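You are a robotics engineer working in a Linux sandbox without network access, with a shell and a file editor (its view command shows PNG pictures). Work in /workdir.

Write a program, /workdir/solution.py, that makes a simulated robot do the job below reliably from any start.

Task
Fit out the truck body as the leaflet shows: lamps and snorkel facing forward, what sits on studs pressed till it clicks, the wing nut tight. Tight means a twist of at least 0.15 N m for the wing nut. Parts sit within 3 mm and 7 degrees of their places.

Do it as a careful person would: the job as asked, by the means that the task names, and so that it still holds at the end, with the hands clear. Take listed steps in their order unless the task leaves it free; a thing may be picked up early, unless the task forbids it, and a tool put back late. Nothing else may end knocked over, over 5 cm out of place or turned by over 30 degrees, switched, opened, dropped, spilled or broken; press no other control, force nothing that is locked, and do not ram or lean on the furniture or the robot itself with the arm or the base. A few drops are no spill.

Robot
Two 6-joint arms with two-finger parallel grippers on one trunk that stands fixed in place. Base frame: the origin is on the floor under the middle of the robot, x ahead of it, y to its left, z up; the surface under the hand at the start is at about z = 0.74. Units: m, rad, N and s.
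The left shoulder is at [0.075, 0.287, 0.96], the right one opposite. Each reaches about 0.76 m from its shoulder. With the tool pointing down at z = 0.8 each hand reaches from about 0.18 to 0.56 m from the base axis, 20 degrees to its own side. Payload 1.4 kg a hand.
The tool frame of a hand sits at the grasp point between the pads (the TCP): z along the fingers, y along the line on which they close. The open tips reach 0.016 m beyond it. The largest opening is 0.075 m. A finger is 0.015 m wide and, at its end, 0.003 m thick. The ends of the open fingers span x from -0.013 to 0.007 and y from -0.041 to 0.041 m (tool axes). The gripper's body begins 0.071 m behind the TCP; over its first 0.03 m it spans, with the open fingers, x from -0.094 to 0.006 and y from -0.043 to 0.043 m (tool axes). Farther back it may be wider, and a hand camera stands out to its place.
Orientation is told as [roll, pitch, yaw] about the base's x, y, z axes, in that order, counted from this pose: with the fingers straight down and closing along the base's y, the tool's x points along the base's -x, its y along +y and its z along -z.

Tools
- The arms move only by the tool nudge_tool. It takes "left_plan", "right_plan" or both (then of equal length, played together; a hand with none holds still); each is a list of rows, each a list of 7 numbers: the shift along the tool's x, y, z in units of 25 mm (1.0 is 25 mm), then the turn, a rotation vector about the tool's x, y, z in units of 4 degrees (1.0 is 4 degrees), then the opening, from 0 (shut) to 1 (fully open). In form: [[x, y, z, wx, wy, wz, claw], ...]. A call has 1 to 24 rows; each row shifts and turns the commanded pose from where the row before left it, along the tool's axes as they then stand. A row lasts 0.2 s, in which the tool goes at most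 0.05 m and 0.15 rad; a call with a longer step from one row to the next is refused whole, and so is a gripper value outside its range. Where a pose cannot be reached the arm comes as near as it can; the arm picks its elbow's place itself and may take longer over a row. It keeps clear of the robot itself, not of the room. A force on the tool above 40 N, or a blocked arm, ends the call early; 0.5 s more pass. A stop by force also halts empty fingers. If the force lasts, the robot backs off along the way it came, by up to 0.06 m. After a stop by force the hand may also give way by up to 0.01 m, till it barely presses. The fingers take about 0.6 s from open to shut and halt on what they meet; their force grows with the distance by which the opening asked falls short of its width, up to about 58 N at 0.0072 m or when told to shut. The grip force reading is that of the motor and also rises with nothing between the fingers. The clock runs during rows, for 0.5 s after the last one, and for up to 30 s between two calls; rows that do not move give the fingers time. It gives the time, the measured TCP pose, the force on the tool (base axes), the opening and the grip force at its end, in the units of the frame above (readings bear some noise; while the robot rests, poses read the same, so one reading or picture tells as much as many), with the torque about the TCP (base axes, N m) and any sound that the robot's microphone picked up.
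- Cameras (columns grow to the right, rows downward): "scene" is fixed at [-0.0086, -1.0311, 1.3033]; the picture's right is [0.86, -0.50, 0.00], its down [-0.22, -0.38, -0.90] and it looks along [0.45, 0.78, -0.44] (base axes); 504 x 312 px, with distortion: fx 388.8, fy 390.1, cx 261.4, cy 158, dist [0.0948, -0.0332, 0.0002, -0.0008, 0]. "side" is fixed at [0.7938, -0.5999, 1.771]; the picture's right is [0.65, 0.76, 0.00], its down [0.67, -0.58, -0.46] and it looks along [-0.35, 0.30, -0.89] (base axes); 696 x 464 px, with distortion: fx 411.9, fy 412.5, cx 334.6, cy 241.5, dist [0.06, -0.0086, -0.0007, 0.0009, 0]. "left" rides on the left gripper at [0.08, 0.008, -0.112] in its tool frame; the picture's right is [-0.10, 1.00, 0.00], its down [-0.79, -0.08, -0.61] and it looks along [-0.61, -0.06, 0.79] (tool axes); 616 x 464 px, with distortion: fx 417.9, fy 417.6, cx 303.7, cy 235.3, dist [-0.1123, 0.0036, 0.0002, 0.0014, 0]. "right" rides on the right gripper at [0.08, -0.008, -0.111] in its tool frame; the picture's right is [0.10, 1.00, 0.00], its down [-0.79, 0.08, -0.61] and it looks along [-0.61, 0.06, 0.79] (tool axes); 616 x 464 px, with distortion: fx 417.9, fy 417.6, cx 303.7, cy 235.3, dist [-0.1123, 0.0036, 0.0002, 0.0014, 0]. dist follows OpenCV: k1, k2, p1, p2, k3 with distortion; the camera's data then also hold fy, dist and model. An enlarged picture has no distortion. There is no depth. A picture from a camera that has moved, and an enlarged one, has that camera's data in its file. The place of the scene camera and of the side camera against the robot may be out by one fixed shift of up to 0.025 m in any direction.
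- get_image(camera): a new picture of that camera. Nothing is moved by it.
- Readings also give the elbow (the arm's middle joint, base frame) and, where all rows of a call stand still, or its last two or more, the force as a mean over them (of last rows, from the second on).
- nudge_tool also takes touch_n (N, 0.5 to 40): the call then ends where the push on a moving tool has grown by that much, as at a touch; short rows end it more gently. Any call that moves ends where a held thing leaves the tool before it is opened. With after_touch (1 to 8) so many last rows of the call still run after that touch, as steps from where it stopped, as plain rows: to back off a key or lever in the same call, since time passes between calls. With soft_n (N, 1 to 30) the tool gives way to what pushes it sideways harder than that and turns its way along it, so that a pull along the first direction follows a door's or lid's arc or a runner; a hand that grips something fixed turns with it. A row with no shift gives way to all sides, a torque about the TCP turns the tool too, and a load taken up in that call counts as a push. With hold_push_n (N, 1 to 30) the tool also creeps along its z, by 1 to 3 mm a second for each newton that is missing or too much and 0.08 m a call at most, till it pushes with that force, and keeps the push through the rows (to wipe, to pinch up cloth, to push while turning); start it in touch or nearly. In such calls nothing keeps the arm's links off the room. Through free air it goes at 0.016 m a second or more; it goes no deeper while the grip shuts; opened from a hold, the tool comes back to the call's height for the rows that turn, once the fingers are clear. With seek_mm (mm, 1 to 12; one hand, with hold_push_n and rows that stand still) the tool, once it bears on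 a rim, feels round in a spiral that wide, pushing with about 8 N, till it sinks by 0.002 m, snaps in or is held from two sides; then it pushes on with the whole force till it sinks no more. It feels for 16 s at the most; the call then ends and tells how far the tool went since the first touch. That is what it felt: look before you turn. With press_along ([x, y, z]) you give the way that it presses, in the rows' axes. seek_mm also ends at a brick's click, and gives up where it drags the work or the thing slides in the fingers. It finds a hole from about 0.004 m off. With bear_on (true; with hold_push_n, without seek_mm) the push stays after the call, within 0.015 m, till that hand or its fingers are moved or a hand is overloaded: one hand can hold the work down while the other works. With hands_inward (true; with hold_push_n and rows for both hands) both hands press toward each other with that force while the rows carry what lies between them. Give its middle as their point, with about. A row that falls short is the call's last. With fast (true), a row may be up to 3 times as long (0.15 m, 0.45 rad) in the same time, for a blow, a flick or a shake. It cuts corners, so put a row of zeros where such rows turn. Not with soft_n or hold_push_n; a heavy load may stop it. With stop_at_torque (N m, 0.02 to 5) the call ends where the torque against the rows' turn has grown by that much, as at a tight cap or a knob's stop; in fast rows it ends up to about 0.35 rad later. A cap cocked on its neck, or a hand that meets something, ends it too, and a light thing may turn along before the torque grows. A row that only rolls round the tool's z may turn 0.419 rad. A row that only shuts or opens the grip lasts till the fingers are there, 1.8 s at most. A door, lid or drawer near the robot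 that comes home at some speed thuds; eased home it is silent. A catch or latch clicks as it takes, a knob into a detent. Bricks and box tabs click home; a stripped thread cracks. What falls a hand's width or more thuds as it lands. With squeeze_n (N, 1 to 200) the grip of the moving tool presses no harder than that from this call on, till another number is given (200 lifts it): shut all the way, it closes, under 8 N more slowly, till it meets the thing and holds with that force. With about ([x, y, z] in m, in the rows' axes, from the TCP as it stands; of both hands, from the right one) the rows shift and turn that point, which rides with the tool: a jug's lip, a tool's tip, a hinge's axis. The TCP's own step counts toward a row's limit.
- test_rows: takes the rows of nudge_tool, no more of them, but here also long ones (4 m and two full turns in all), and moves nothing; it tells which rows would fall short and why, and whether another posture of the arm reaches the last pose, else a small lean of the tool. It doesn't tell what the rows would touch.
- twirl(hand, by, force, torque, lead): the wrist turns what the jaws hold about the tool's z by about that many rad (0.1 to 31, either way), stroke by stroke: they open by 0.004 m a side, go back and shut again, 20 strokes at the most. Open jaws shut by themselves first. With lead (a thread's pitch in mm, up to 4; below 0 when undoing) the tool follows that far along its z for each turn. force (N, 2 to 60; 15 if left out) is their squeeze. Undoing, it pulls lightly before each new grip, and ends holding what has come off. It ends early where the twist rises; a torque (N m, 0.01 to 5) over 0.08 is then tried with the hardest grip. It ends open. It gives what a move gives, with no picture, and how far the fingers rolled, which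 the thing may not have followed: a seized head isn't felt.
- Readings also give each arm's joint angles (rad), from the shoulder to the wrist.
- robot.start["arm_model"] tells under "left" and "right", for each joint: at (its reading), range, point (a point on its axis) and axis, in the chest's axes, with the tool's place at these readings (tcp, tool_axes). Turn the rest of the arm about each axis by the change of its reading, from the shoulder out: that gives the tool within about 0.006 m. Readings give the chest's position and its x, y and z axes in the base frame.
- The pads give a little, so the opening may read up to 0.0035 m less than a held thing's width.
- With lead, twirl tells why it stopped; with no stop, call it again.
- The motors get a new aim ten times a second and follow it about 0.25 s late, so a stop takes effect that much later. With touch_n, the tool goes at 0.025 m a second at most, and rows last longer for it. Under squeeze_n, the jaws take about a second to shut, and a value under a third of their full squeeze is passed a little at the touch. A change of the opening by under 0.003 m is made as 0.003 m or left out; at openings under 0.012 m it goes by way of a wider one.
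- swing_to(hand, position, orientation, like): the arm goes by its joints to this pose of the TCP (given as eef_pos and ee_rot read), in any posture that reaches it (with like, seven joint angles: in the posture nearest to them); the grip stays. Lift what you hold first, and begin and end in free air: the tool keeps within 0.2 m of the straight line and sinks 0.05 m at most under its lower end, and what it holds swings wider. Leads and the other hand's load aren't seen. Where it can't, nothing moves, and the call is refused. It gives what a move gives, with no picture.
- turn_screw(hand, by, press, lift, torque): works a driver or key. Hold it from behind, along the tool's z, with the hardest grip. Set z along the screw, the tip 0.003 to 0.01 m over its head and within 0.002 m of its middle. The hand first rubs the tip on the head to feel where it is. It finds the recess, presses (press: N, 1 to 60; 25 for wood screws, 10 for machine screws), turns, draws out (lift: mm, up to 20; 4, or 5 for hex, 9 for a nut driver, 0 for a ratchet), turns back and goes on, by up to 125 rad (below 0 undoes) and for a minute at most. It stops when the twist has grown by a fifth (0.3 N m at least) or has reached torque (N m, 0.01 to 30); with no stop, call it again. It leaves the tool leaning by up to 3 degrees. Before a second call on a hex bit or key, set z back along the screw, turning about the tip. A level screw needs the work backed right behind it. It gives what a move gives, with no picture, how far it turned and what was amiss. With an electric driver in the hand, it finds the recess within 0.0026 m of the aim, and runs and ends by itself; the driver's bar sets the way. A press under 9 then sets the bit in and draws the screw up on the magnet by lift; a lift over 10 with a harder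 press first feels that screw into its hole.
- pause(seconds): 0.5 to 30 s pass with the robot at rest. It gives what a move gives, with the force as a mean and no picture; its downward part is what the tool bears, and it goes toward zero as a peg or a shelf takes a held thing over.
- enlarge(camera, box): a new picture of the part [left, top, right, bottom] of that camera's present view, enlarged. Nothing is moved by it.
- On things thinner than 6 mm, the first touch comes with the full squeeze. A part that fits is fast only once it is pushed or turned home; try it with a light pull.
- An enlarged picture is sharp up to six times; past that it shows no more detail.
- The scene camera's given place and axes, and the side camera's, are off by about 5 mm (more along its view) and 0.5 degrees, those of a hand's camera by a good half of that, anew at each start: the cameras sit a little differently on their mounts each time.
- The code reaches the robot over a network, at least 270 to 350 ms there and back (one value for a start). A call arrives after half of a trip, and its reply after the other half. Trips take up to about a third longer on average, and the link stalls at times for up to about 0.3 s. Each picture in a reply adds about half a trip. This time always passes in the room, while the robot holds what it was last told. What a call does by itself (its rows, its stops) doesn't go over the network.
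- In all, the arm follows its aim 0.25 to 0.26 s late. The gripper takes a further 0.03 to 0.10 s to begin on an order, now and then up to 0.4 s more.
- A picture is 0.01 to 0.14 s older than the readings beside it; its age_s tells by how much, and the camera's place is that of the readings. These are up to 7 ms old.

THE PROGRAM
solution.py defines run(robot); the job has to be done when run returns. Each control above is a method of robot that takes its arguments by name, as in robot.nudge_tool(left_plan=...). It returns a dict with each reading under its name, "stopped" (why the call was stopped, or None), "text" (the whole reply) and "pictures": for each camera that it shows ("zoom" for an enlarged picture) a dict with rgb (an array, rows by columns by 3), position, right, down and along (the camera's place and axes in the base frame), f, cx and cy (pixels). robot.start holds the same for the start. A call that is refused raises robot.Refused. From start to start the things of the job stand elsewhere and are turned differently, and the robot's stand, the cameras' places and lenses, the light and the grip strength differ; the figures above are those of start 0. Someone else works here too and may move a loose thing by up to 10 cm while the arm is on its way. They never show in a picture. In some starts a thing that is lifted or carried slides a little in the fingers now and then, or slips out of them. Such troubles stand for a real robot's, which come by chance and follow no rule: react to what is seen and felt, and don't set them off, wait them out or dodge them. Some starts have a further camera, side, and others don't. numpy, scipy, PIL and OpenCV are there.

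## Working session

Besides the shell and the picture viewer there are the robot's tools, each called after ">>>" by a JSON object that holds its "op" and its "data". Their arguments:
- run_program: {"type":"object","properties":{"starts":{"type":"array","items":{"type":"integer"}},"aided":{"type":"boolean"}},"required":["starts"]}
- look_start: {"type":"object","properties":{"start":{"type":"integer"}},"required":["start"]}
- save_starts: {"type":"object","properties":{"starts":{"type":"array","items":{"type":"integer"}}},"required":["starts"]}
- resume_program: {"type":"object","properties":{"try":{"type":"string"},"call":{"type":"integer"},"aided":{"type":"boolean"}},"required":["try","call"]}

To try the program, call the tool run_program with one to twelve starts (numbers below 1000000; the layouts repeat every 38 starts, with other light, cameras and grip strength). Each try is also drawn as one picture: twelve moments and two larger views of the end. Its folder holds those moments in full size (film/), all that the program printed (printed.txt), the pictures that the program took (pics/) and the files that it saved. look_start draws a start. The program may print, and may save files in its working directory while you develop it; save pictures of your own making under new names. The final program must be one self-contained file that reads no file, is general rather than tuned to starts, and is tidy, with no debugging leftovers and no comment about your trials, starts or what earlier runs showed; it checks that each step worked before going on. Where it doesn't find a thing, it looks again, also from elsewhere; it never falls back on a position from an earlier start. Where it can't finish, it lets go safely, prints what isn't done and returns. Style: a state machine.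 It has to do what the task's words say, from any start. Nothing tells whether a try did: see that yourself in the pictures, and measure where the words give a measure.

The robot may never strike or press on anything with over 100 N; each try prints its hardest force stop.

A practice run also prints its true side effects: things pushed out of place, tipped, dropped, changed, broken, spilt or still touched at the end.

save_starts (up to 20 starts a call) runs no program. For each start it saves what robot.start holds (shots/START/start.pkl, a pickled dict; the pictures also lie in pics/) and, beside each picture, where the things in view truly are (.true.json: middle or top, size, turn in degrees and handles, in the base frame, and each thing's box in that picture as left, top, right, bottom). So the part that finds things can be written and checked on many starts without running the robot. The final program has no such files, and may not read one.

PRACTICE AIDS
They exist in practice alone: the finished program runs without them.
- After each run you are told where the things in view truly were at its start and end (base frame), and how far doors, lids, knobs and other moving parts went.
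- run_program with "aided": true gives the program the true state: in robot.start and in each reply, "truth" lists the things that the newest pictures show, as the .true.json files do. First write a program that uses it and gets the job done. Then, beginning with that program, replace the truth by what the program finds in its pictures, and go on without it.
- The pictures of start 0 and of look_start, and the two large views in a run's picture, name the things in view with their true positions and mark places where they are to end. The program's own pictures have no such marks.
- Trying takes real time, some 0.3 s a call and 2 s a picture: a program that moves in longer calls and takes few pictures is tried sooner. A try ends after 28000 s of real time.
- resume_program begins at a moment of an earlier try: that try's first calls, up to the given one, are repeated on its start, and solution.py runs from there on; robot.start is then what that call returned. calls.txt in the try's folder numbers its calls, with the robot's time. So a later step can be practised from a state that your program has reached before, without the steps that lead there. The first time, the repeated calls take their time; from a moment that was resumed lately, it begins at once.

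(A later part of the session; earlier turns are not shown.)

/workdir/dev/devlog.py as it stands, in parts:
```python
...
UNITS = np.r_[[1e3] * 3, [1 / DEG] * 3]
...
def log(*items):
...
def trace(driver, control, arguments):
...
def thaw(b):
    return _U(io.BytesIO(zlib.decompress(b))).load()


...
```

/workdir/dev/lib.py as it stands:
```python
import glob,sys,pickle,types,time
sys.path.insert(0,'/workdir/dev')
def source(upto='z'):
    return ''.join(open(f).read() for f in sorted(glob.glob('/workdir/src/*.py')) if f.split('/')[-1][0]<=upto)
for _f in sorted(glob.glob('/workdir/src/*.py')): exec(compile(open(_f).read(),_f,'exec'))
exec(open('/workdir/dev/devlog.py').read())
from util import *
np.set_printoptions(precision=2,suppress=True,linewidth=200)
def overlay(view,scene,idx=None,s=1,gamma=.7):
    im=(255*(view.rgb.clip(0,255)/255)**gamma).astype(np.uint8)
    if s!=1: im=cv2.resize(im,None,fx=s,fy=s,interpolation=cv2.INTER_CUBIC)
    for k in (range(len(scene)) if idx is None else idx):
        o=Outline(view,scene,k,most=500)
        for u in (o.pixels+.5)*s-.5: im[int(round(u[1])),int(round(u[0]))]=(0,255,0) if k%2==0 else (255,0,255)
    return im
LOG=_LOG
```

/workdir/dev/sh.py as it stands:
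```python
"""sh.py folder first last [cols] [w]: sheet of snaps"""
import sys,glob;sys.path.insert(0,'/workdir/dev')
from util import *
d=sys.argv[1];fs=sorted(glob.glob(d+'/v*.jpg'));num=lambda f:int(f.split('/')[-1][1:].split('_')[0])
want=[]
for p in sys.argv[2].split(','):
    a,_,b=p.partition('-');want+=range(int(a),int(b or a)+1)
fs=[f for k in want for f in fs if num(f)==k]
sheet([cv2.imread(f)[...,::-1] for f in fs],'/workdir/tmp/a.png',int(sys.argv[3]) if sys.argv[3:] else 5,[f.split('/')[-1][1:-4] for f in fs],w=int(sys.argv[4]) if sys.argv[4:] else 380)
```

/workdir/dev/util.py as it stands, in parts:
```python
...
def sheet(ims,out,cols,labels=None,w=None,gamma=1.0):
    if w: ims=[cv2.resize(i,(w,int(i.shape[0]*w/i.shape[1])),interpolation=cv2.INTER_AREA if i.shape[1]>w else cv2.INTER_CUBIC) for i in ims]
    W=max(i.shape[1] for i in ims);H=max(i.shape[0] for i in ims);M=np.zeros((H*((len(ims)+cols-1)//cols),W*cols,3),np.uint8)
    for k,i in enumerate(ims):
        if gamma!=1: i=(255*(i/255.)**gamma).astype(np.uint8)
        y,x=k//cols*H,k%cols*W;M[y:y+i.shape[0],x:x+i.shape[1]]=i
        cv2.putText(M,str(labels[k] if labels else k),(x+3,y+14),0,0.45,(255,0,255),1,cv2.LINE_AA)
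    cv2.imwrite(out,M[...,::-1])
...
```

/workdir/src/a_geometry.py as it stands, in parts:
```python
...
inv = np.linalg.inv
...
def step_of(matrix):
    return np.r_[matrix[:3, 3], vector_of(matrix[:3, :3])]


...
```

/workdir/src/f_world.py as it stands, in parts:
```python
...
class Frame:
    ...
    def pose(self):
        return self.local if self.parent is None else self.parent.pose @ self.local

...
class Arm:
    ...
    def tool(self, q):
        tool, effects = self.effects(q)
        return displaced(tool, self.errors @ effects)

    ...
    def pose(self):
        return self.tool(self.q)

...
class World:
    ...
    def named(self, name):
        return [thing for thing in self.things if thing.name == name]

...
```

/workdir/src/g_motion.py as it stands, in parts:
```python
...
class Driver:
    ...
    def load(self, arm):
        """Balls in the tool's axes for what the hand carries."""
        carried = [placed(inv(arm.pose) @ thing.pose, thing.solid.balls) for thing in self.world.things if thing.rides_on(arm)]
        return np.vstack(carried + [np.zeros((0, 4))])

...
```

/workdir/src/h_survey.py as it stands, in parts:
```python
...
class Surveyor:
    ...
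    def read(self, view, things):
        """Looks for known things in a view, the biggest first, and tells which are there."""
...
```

```bash
cd /workdir && grep "seen" runs/028_start14/log.txt | cut -c1-150; python - <<'EOF'
import pickle,numpy as np
np.set_printoptions(precision=0,suppress=True,linewidth=200)
for t in pickle.load(open('runs/028_start14/trace.pkl','rb')):
    q,aim,band,F,w=t['left']
    if 345<t['t']<370 or 495<t['t']<524: print(t['t'],q*1e3,(aim-q)*1e3,band.ravel()*1e3,F)
EOF
grep "trim" runs/028_start14/log.txt | sed -n 30,75p
```

```text
 351.8   seen [1.15 0.19 1.92 -0.35 0.01 -1.25] F [1.10 -0.40 6.80] 50.00
 363.3   seen [1.24 0.22 1.77 0.57 -0.47 -0.54] F [-0.20 0.70 4.20] 50.00
 396.5   seen [-0.18 -1.92 6.39 -1.27 0.79 -0.24] F [-1.40 0.20 7.30] 50.00
 421.2   seen [0.19 1.54 6.06 -0.02 -0.39 -1.62] F [-4.10 5.20 6.70] 50.00
 442.6   seen [0.47 2.44 6.43 0.50 -0.49 -1.35] F [3.20 -3.70 8.70] 50.00
 462.2   seen [-0.00 -0.32 7.79 -0.22 0.02 -0.42] F [-3.10 3.30 7.10] 50.00
 478.4   seen [0.50 -1.03 8.13 -0.09 -0.20 0.14] F [-2.80 2.80 6.40] 50.00
 506.1   seen [-0.31 -1.38 8.42 -0.09 0.51 -0.27] F [2.30 -2 8.50] 50.00
 520.9   seen [-0.32 -0.73 6.92 0.01 -0.07 -1.23] F [-1.20 2.40 8.20] 50.00
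 550.7   seen [-0.29 0.44 8.31 -0.36 0.51 -0.45] F [1.60 -1.10 7.40] 50.00
 567.2   seen [-0.20 0.25 7.96 -0.35 0.45 -0.68] F [-5.40 4.30 5.80] 50.00
 578.9   seen [0.98 -0.46 8.10 -0.20 -0.14 -0.91] F [-3.60 3.80 7.30] 50.00
345.6 [-855.  985.  908.  806. 1869.  549.] [ 2. -0. -2. -2. -1. -1.] [ 0.  2.  0.  1. -1. -0.  0. -2. -6. -0. -1. -4.] [ 4. -3.  0.]
347.3 [-855.  985.  911.  805. 1871.  567.] [-1. -0. -5.  1.  3. -2.] [ 0.  2.  0.  1. -1. -0.  0. -2. -5. -1. -1. -3.] [ 2. -3.  0.]
348.9 [-854.  985.  911.  805. 1878.  574.] [-0. -0. -3.  0. -2. -3.] [ 0.  2.  0.  1. -0. -0.  0. -2. -5. -1. -1. -3.] [-1.  0.  0.]
351.8 [-854.  995.  921.  797. 1876.  574.] [-0. 52.  3. 36. -8. -3.] [ 0.  2.  0.  1. -1. -1.  0. -2. -5. -1. -1. -3.] [ 1. -0.  7.]
354.5 [-853.  990.  903.  821. 1876.  574.] [-1. -0. -8.  4. -1. -2.] [ 0.  2.  0.  1. -1. -1.  0. -2. -5. -1. -1. -3.] [-4.  4. -2.]
356.3 [-853. 1008.  865.  838. 1866.  550.] [  0.  -8.  10. -10.   4.  -2.] [ 0.  2.  0.  1. -1. -1.  0. -2. -5. -1. -1. -3.] [ 1. -2. -0.]
358.0 [-854. 1007.  865.  839. 1871.  552.] [ 1.  1. -3. -1.  2. -0.] [ 0.  2.  0.  1. -1. -1.  0. -2. -5. -1. -1. -3.] [-1. -0. -1.]
359.6 [-854. 1007.  866.  840. 1878.  559.] [ 0.  0. -3. -0. -1. -1.] [ 0.  2.  0.  1.  0. -0.  0. -2. -5. -1. -1. -3.] [-0.  1.  0.]
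363.3 [-853. 1018.  873.  835. 1876.  560.] [-1. 51.  6. 31. -9. -2.] [ 0.  2.  0.  1. -0.  0.  0. -2. -5. -1. -0. -3.] [-0.  1.  4.]
366.0 [-852. 1013.  864.  846. 1876.  559.] [ -1.   1. -18.  18.   0.  -1.] [ 0.  2.  0.  1. -0.  0.  0. -2. -5. -1. -0. -3.] [-0. -1. -1.]
367.8 [-851. 1006.  883.  827. 1872.  555.] [ -1.  -5. -14.   6.  -2.  -5.] [ 0.  2.  0.  1. -0.  0.  0. -2. -5. -1. -0. -3.] [ 0. -0. -1.]
369.6 [-851. 1006.  884.  826. 1876.  564.] [ 0. -9. -4.  1.  1. -6.] [ 0.  2.  0.  1. -0.  0.  0. -2. -5. -1. -0. -3.] [ 4. -5.  0.]
495.1 [-852.  986.  912.  782. 1877.  535.] [-0.  5. -9.  1. -0. -5.] [ 0.  5. -2.  1. -0. -1. -0. -2. -9.  3.  2. -4.] [-1.  1. -1.]
496.7 [-852.  986.  913.  782. 1878.  555.] [-0.  3. -6.  2.  1. -3.] [  0.   6.  -2.   1.  -0.  -1.  -0.  -2. -10.   3.   1.  -5.] [ 0. -0.  0.]
498.3 [-852.  986.  914.  781. 1878.  545.] [ 0.  3. -7.  2.  1.  2.] [  0.   6.  -1.   1.  -0.  -1.  -0.  -2. -10.   3.   1.  -5.] [ 2. -2.  0.]
500.0 [-850.  986.  916.  782. 1878.  554.] [-2.  2. -7.  1.  0. -7.] [  0.   6.  -1.   1.  -0.  -1.  -0.  -2. -10.   3.   1.  -3.] [ 3. -3.  1.]
501.6 [-850.  987.  920.  766. 1878.  542.] [ -1.   5. -13.  16.   1.  -5.] [ 0.  6. -1.  1. -0. -2. -0. -1. -9.  3.  1. -3.] [ 3. -6.  1.]
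503.2 [-850.  982.  927.  766. 1878.  533.] [  0.   5. -11.   8.   1.  -6.] [  0.   7.  -1.   1.  -0.  -2.  -0.  -1. -11.   7.   1.  -4.] [ 4. -4.  2.]
506.1 [-852.  986.  928.  765. 1878.  534.] [ 1. 63.  8. 34. -9. -4.] [  0.   6.  -3.   2.  -0.  -2.  -0.  -1. -11.   7.   1.  -5.] [ 2. -2.  8.]
509.0 [-850.  981.  919.  793. 1880.  534.] [ -2.   3. -21.   5.  -2.  -3.] [  0.   6.  -3.   2.  -0.  -2.  -0.  -1. -11.   7.   1.  -5.] [ 5. -4. -0.]
510.8 [-851.  995.  900.  791. 1871.  528.] [ -2.   2. -10.   2.   1.  -2.] [  0.   6.  -3.   2.  -0.  -2.  -0.  -1. -11.   7.   1.  -5.] [ 4. -5.  1.]
512.5 [-853.  995.  900.  793. 1874.  552.] [-3.  3. -6.  3. -5.  4.] [  0.   6.  -3.   2.  -0.  -2.  -0.  -1. -11.   7.   1.  -5.] [ 3. -2.  1.]
514.1 [-855.  995.  900.  793. 1875.  559.] [-4.  3. -7.  4. -4.  0.] [  0.   6.  -3.   2.  -0.   0.  -2.  -1. -11.   7.  -1.  -5.] [-0.  0. -1.]
515.7 [-853.  995.  900.  791. 1875.  533.] [ -3.   6. -10.   3.  -1.  -3.] [  0.   6.  -3.   2.  -0.   1.  -2.  -1. -10.   7.  -2.  -4.] [ 0. -0.  0.]
517.3 [-852.  995.  899.  792. 1879.  552.] [-2.  3. -6.  3. -1. -5.] [  0.   7.  -3.   2.  -0.   1.  -2.  -0. -11.   6.  -2.  -5.] [ 4. -3.  1.]
520.9 [-852.  999.  901.  791. 1879.  553.] [ -2.  64.   7.  32. -11.  -3.] [  0.   7.  -2.   2.   0.   0.  -2.  -0. -11.   6.  -2.  -5.] [-1.  2.  8.]
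523.6 [-852.  994.  872.  832. 1879.  552.] [-1.  4. -2. -9. -1. -1.] [  0.   7.  -2.   2.   0.   0.  -2.  -0. -11.   6.  -2.  -5.] [ 5. -4.  1.]
 402.6     trim 1.55 [-5 0 0 0 -3 32] [-3 -0 0 -0 -4 33]
 404.2     trim 2.69 [-4 0 0 0 -1 -4] [-3 0 -0 -1 -3 -5]
 405.8     trim 1.50 [0 3 0 0 6 -3] [0 1 -1 1 4 -2]
 407.5     trim 1.06 [0 3 0 0 4 -1] [1 0 -0 -0 5 -0]
 409.9     trim 1.24 [0 5 -4 -4 -3 -25] [1 7 -4 0 -1 -21]
 411.5     trim 0.88 [0 0 0 0 3 18] [-0 0 -0 -0 2 19]
 413.3     trim 0.64 [0 -3 0 0 0 -6] [1 -0 0 0 -0 -8]
 414.9     trim 0.56 [0 -3 0 0 0 3] [1 -0 -1 2 -0 7]
 416.6     trim 0.78 [0 0 0 0 4 8] [1 1 0 -0 8 6]
 418.2     trim 0.78 [0 -2 0 0 -3 -0] [-0 -0 -0 0 -5 -1]
 427.4     trim 1.63 [0 -11 0 0 8 29] [-1 -2 2 1 4 25]
 429.0     trim 1.79 [0 -7 -4 -3 0 -18] [1 -0 -3 2 -1 -17]
 430.6     trim 2.17 [0 -7 -5 -4 0 -3] [1 -3 2 -2 -0 -3]
 432.4     trim 1.89 [0 -4 -4 -4 0 -2] [-0 -1 -5 -4 -0 -1]
 434.7     trim 1.15 [0 -3 0 0 7 14] [1 -9 1 -0 9 15]
 436.3     trim 0.73 [0 6 0 0 0 -1] [1 9 0 -0 1 0]
 437.9     trim 0.56 [0 0 0 0 0 -2] [0 0 -1 1 -0 0]
 439.5     trim 0.63 [0 0 0 0 0 -3] [0 -1 1 -1 0 -6]
 448.8     trim 0.61 [0 0 0 0 4 7] [1 -0 3 -1 4 8]
 450.5     trim 0.67 [0 0 0 0 4 6] [1 0 1 -1 3 8]
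 452.1     trim 0.54 [0 0 0 0 0 -7] [0 0 0 -0 -0 -9]
 454.4     trim 1.20 [0 0 -3 -3 0 -11] [-1 0 1 -3 -1 -9]
 456.0     trim 0.71 [0 0 0 0 5 17] [-1 -1 1 1 8 18]
 457.6     trim 0.93 [0 -3 0 0 -2 7] [1 -12 17 -7 -2 8]
 459.3     trim 2.01 [0 4 -6 -5 -6 -22] [0 1 -0 -11 -7 -19]
 468.3     trim 1.10 [0 0 0 0 -8 -10] [1 -0 -0 -0 -4 -7]
 470.0     trim 0.61 [0 0 0 0 -4 -5] [1 0 0 -0 -9 -6]
 471.6     trim 1.30 [0 0 0 0 7 2] [0 -0 0 0 7 7]
 473.2     trim 0.66 [0 0 0 0 2 -4] [1 0 0 -0 4 -4]
 475.5     trim 0.64 [0 0 0 0 0 10] [0 0 0 0 0 10]
 484.6     trim 0.60 [0 7 0 0 0 -4] [1 -1 5 0 0 -1]
 486.2     trim 0.80 [0 4 0 0 5 19] [-1 0 3 -0 5 17]
 487.8     trim 0.92 [0 0 0 0 0 11] [-1 -1 1 0 -0 11]
 489.4     trim 0.69 [0 0 0 0 0 2] [-0 0 0 0 -0 0]
 491.1     trim 0.76 [0 0 0 0 2 8] [-0 -0 -0 -0 2 8]
 492.7     trim 0.65 [0 0 0 0 0 -2] [1 0 0 -0 0 -0]
 495.1     trim 1.32 [0 5 -5 -4 -4 -33] [0 1 -1 -3 -3 -31]
 496.7     trim 1.00 [0 0 0 0 3 20] [0 -0 0 0 2 20]
 498.3     trim 0.60 [0 0 0 0 0 -4] [-0 -0 1 -0 -1 -9]
 500.0     trim 0.60 [0 0 0 0 0 4] [2 0 2 0 0 9]
 501.6     trim 0.98 [0 3 -3 -2 0 -14] [1 0 4 -16 -0 -12]
 503.2     trim 2.24 [0 -2 3 5 0 -12] [-0 -5 7 0 -0 -9]
 512.5     trim 1.66 [-5 0 0 0 -2 31] [-2 -0 -0 1 3 24]
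 514.1     trim 1.72 [-5 0 0 0 -4 10] [-2 -0 0 1 0 8]
 515.7     trim 1.47 [0 4 -3 -3 0 -28] [2 1 0 -2 0 -27]
 517.3     trim 0.69 [0 0 0 0 5 16] [1 0 -1 1 4 19]
```

```bash
cd /workdir/dev && python - <<'EOF'
from lib import *
import re
W,n,(seat,hand)=thaw(open('/workdir/runs/018_start14/k0133_cooleraligned.z','rb').read())
arm=W.arms[hand];base=W.named('truck')[0];th=arm.held
L=[l for l in open('/workdir/runs/028_start14/log.txt') if 'seen' in l or 'hover' in l or 'lifted' in l]
ts={float(l.split()[0]):l for l in L}
for t in pickle.load(open('/workdir/runs/028_start14/trace.pkl','rb')):
    if t['t'] in ts and ('seen' in ts[t['t']] or 530<t['t']<550):
        print(step_of(inv(base.pose@seat)@arm.tool(t['left'][0])@th.local)*UNITS,ts[t['t']][:62])
EOF
cd ..; grep -n "  ->" runs/028_start14/log.txt | awk '{printf "%s ", $NF}'; rm -f tmp/a.png; python dev/sh.py runs/028_start14 3,4,10,19,25,31 3 616
```

```text
[ 2.77 -0.65 -0.39 -0.04  0.01 -1.28]  351.8   seen [1.15 0.19 1.92 -0.35 0.01 -1.25] F [1.10 -0.40 
[ 2.79 -0.33 -0.13  0.85 -0.56 -0.54]  363.3   seen [1.24 0.22 1.77 0.57 -0.47 -0.54] F [-0.20 0.70 
[ 0.15 -6.28  4.73 -1.16  1.11  0.17]  396.5   seen [-0.18 -1.92 6.39 -1.27 0.79 -0.24] F [-1.40 0.2
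[-0.31 -2.5   4.17  0.04  0.06 -1.16]  421.2   seen [0.19 1.54 6.06 -0.02 -0.39 -1.62] F [-4.10 5.20
[-0.44 -1.72  4.38  0.39  0.55 -0.43]  442.6   seen [0.47 2.44 6.43 0.50 -0.49 -1.35] F [3.20 -3.70 
[-0.97 -3.94  4.23 -0.22  1.03  0.63]  462.2   seen [-0.00 -0.32 7.79 -0.22 0.02 -0.42] F [-3.10 3.3
[-0.52 -4.49  4.09 -0.01  0.95  1.17]  478.4   seen [0.50 -1.03 8.13 -0.09 -0.20 0.14] F [-2.80 2.80
[-2.61 -4.17  4.28 -0.07  1.57  0.77]  506.1   seen [-0.31 -1.38 8.42 -0.09 0.51 -0.27] F [2.30 -2 8
[-2.2  -4.17  4.13 -0.1   1.1  -0.21]  520.9   seen [-0.32 -0.73 6.92 0.01 -0.07 -1.23] F [-1.20 2.4
[ 1.91 -2.59  2.31 -0.03  0.79  0.91]  538.9   hover [2.73 1.90 3.12 0.12 -0.58 -0.14] F [6.90 -8.40
[-1.64 -3.54  6.75 -0.45  1.89  0.7 ]  547.7   hover [-0.22 0.53 8.25 -0.34 0.52 -0.36] F [0.10 1.20
[-1.24 -3.12  4.69 -0.31  1.74  0.67]  550.7   seen [-0.29 0.44 8.31 -0.36 0.51 -0.45] F [1.60 -1.10
[-0.58 -3.09  4.04 -0.31  1.63  0.44]  567.2   seen [-0.20 0.25 7.96 -0.35 0.45 -0.68] F [-5.40 4.30
[-1.05 -2.8   4.11 -0.04  1.17  0.14]  578.9   seen [0.98 -0.46 8.10 -0.20 -0.14 -0.91] F [-3.60 3.8
v001_325_left.jpg v002_341_left.jpg v003_348_left.jpg v004_351_left.jpg v005_359_left.jpg v006_359_left.jpg v007_363_left.jpg v008_379_left.jpg v009_393_left.jpg v010_396_left.jpg v011_407_left.jpg v012_418_left.jpg v013_421_left.jpg v014_432_left.jpg v015_439_left.jpg v016_442_left.jpg v017_452_left.jpg v018_459_left.jpg v019_462_left.jpg v020_473_left.jpg v021_475_left.jpg v022_478_left.jpg v023_492_left.jpg v024_503_left.jpg v025_506_left.jpg v026_517_left.jpg v027_517_left.jpg v028_520_left.jpg v029_538_left.jpg v030_547_left.jpg v031_550_left.jpg v032_562_left.jpg v033_564_left.jpg v034_567_left.jpg v035_571_left.jpg v036_575_left.jpg v037_578_left.jpg 
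```

View /workdir/tmp/a.png

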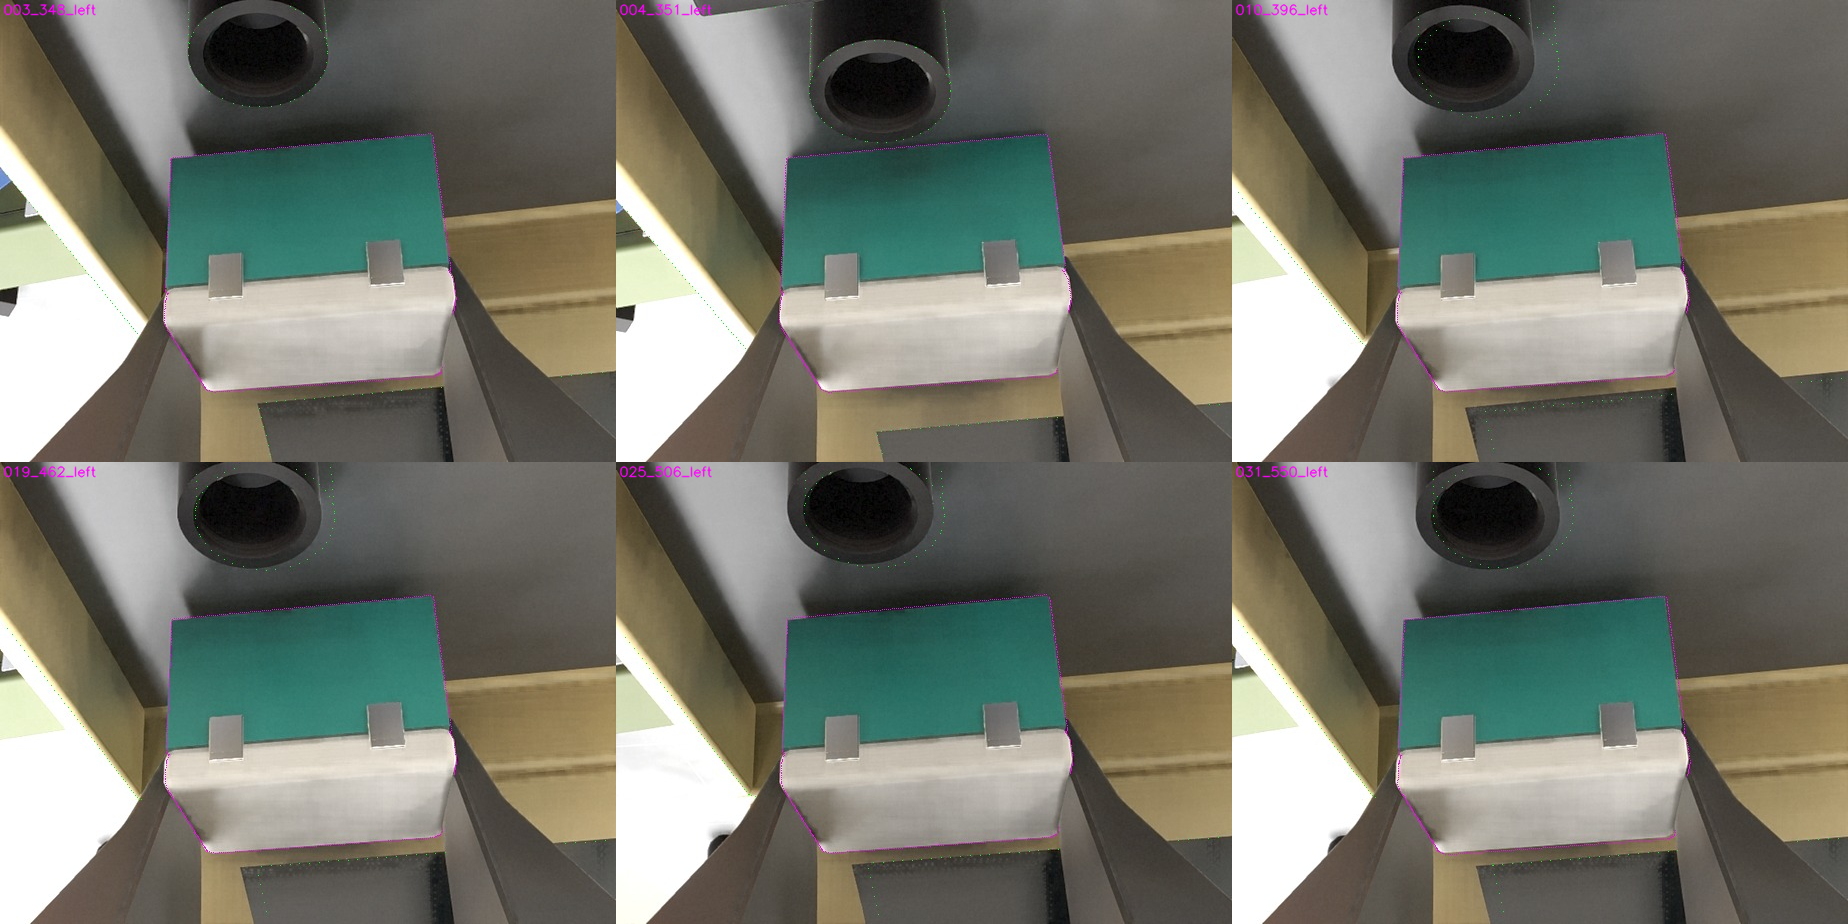

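```bash
cd /workdir && grep "see left truck" runs/028_start14/log.txt | cut -c1-120 | head -14; ls runs/028_start14/pics | head -8; ls runs/018_start14/pics | wc -l; ls runs/018_start14/pics | sed -n 100,140p | tr '\n' ' '
```

```text
 325.7    see left truck wide 0.69 268.36 3.23 [-0.59 0.85 0.85 0.21 0.09 -0.10]
 341.6    see left truck wide 0.67 292.77 3.20 [0.73 -0.73 -0.17 -0.17 -0.16 -0.16]
 348.9    see left truck wide 0.70 288.58 0.55 [0.06 -0.31 -0.33 -0.03 -0.01 -0.05]
 351.8    see left truck wide 0.66 301.30 4.37 [-0.00 -0.81 -0.73 -0.16 -0.01 -0.08]
 359.6    see left truck wide 0.70 287.07 3.37 [0.42 0.22 1.36 0.11 -0.01 -0.00]
 359.6    see left truck  0.71 285.53 0.20 [-0.03 0.06 0.08 0.03 0.01 0.02]
 363.3    see left truck wide 0.67 289.69 7.67 [0.25 -0.86 -0.89 -0.06 0.05 -0.08]
 379.8    see left truck wide 0.66 298.44 23.01 [0.75 4.25 0.63 0.05 -0.26 0.20]
 393.5    see left truck wide 0.65 298.72 2.47 [0.54 0.09 1.16 -0.07 -0.21 0.07]
 396.5    see left truck  0.51 301.85 19.51 [0.57 0.67 -0.86 0.13 -0.06 0.10]
 407.5    see left truck wide 0.66 283.40 2.38 [1.27 0.23 0.70 0.06 -0.13 0.07]
 418.2    see left truck wide 0.63 282.92 1.79 [0.14 -0.31 0.39 -0.12 -0.13 -0.06]
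 421.2    see left truck  0.50 282.02 21.90 [0.35 1.00 -0.84 0.17 -0.04 0.08]
 432.4    see left truck wide 0.64 298.52 14.00 [0.84 0.65 0.08 0.14 -0.47 0.44]
168_zoom.json
168_zoom.png
179_zoom.json
179_zoom.png
184_zoom.json
184_zoom.png
186_zoom.json
186_zoom.png
274
080_right.png 083_right.json 083_right.png 087_left.json 087_left.png 088_zoom.json 088_zoom.png 093_left.json 093_left.png 094_zoom.json 094_zoom.png 096_zoom.json 096_zoom.png 100_zoom.json 100_zoom.png 113_zoom.json 113_zoom.png 119_left.json 119_left.png 120_zoom.json 120_zoom.png 121_zoom.json 121_zoom.png 122_zoom.json 122_zoom.png 124_zoom.json 124_zoom.png 125_zoom.json 125_zoom.png 126_zoom.json 126_zoom.png 136_zoom.json 136_zoom.png 146_zoom.json 146_zoom.png 155_zoom.json 155_zoom.png 174_zoom.json 174_zoom.png 175_zoom.json 175_zoom.png 
```

```bash
cd /workdir/dev && python - <<'EOF'
from util import *
import glob
fs=['../runs/018_start14/pics/119_left.png','../runs/018_start14/pics/120_zoom.png','../runs/028_start14/pics/168_zoom.png']+sorted(glob.glob('../runs/018_start14/pics/2*_left.png'))[:1]+sorted(glob.glob('../runs/018_start14/pics/3*_right.png'))[-2:]
print(fs);ims=[cv2.imread(f)[...,::-1] for f in fs];sheet(ims,'../tmp/a.png',3,[f[-14:] for f in fs])
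for i in ims: print(i.mean((0,1)),np.median(i,(0,1)))
EOF
```

```text
['../runs/018_start14/pics/119_left.png', '../runs/018_start14/pics/120_zoom.png', '../runs/028_start14/pics/168_zoom.png', '../runs/018_start14/pics/285_left.png', '../runs/018_start14/pics/344_right.png', '../runs/018_start14/pics/375_right.png']
[71.65381494 65.35595681 55.2575466 ] [39. 37. 29.]
[68.136455   66.06257028 54.8408353 ] [40. 45. 34.]
[86.59115154 85.02288891 71.07001251] [56. 61. 47.]
[106.5773378   99.79040249  92.68887497] [121. 116. 109.]
[83.1218652  77.7703132  72.00737167] [58. 54. 47.]
[71.54100775 64.32944049 57.96396734] [43. 39. 34.]
```

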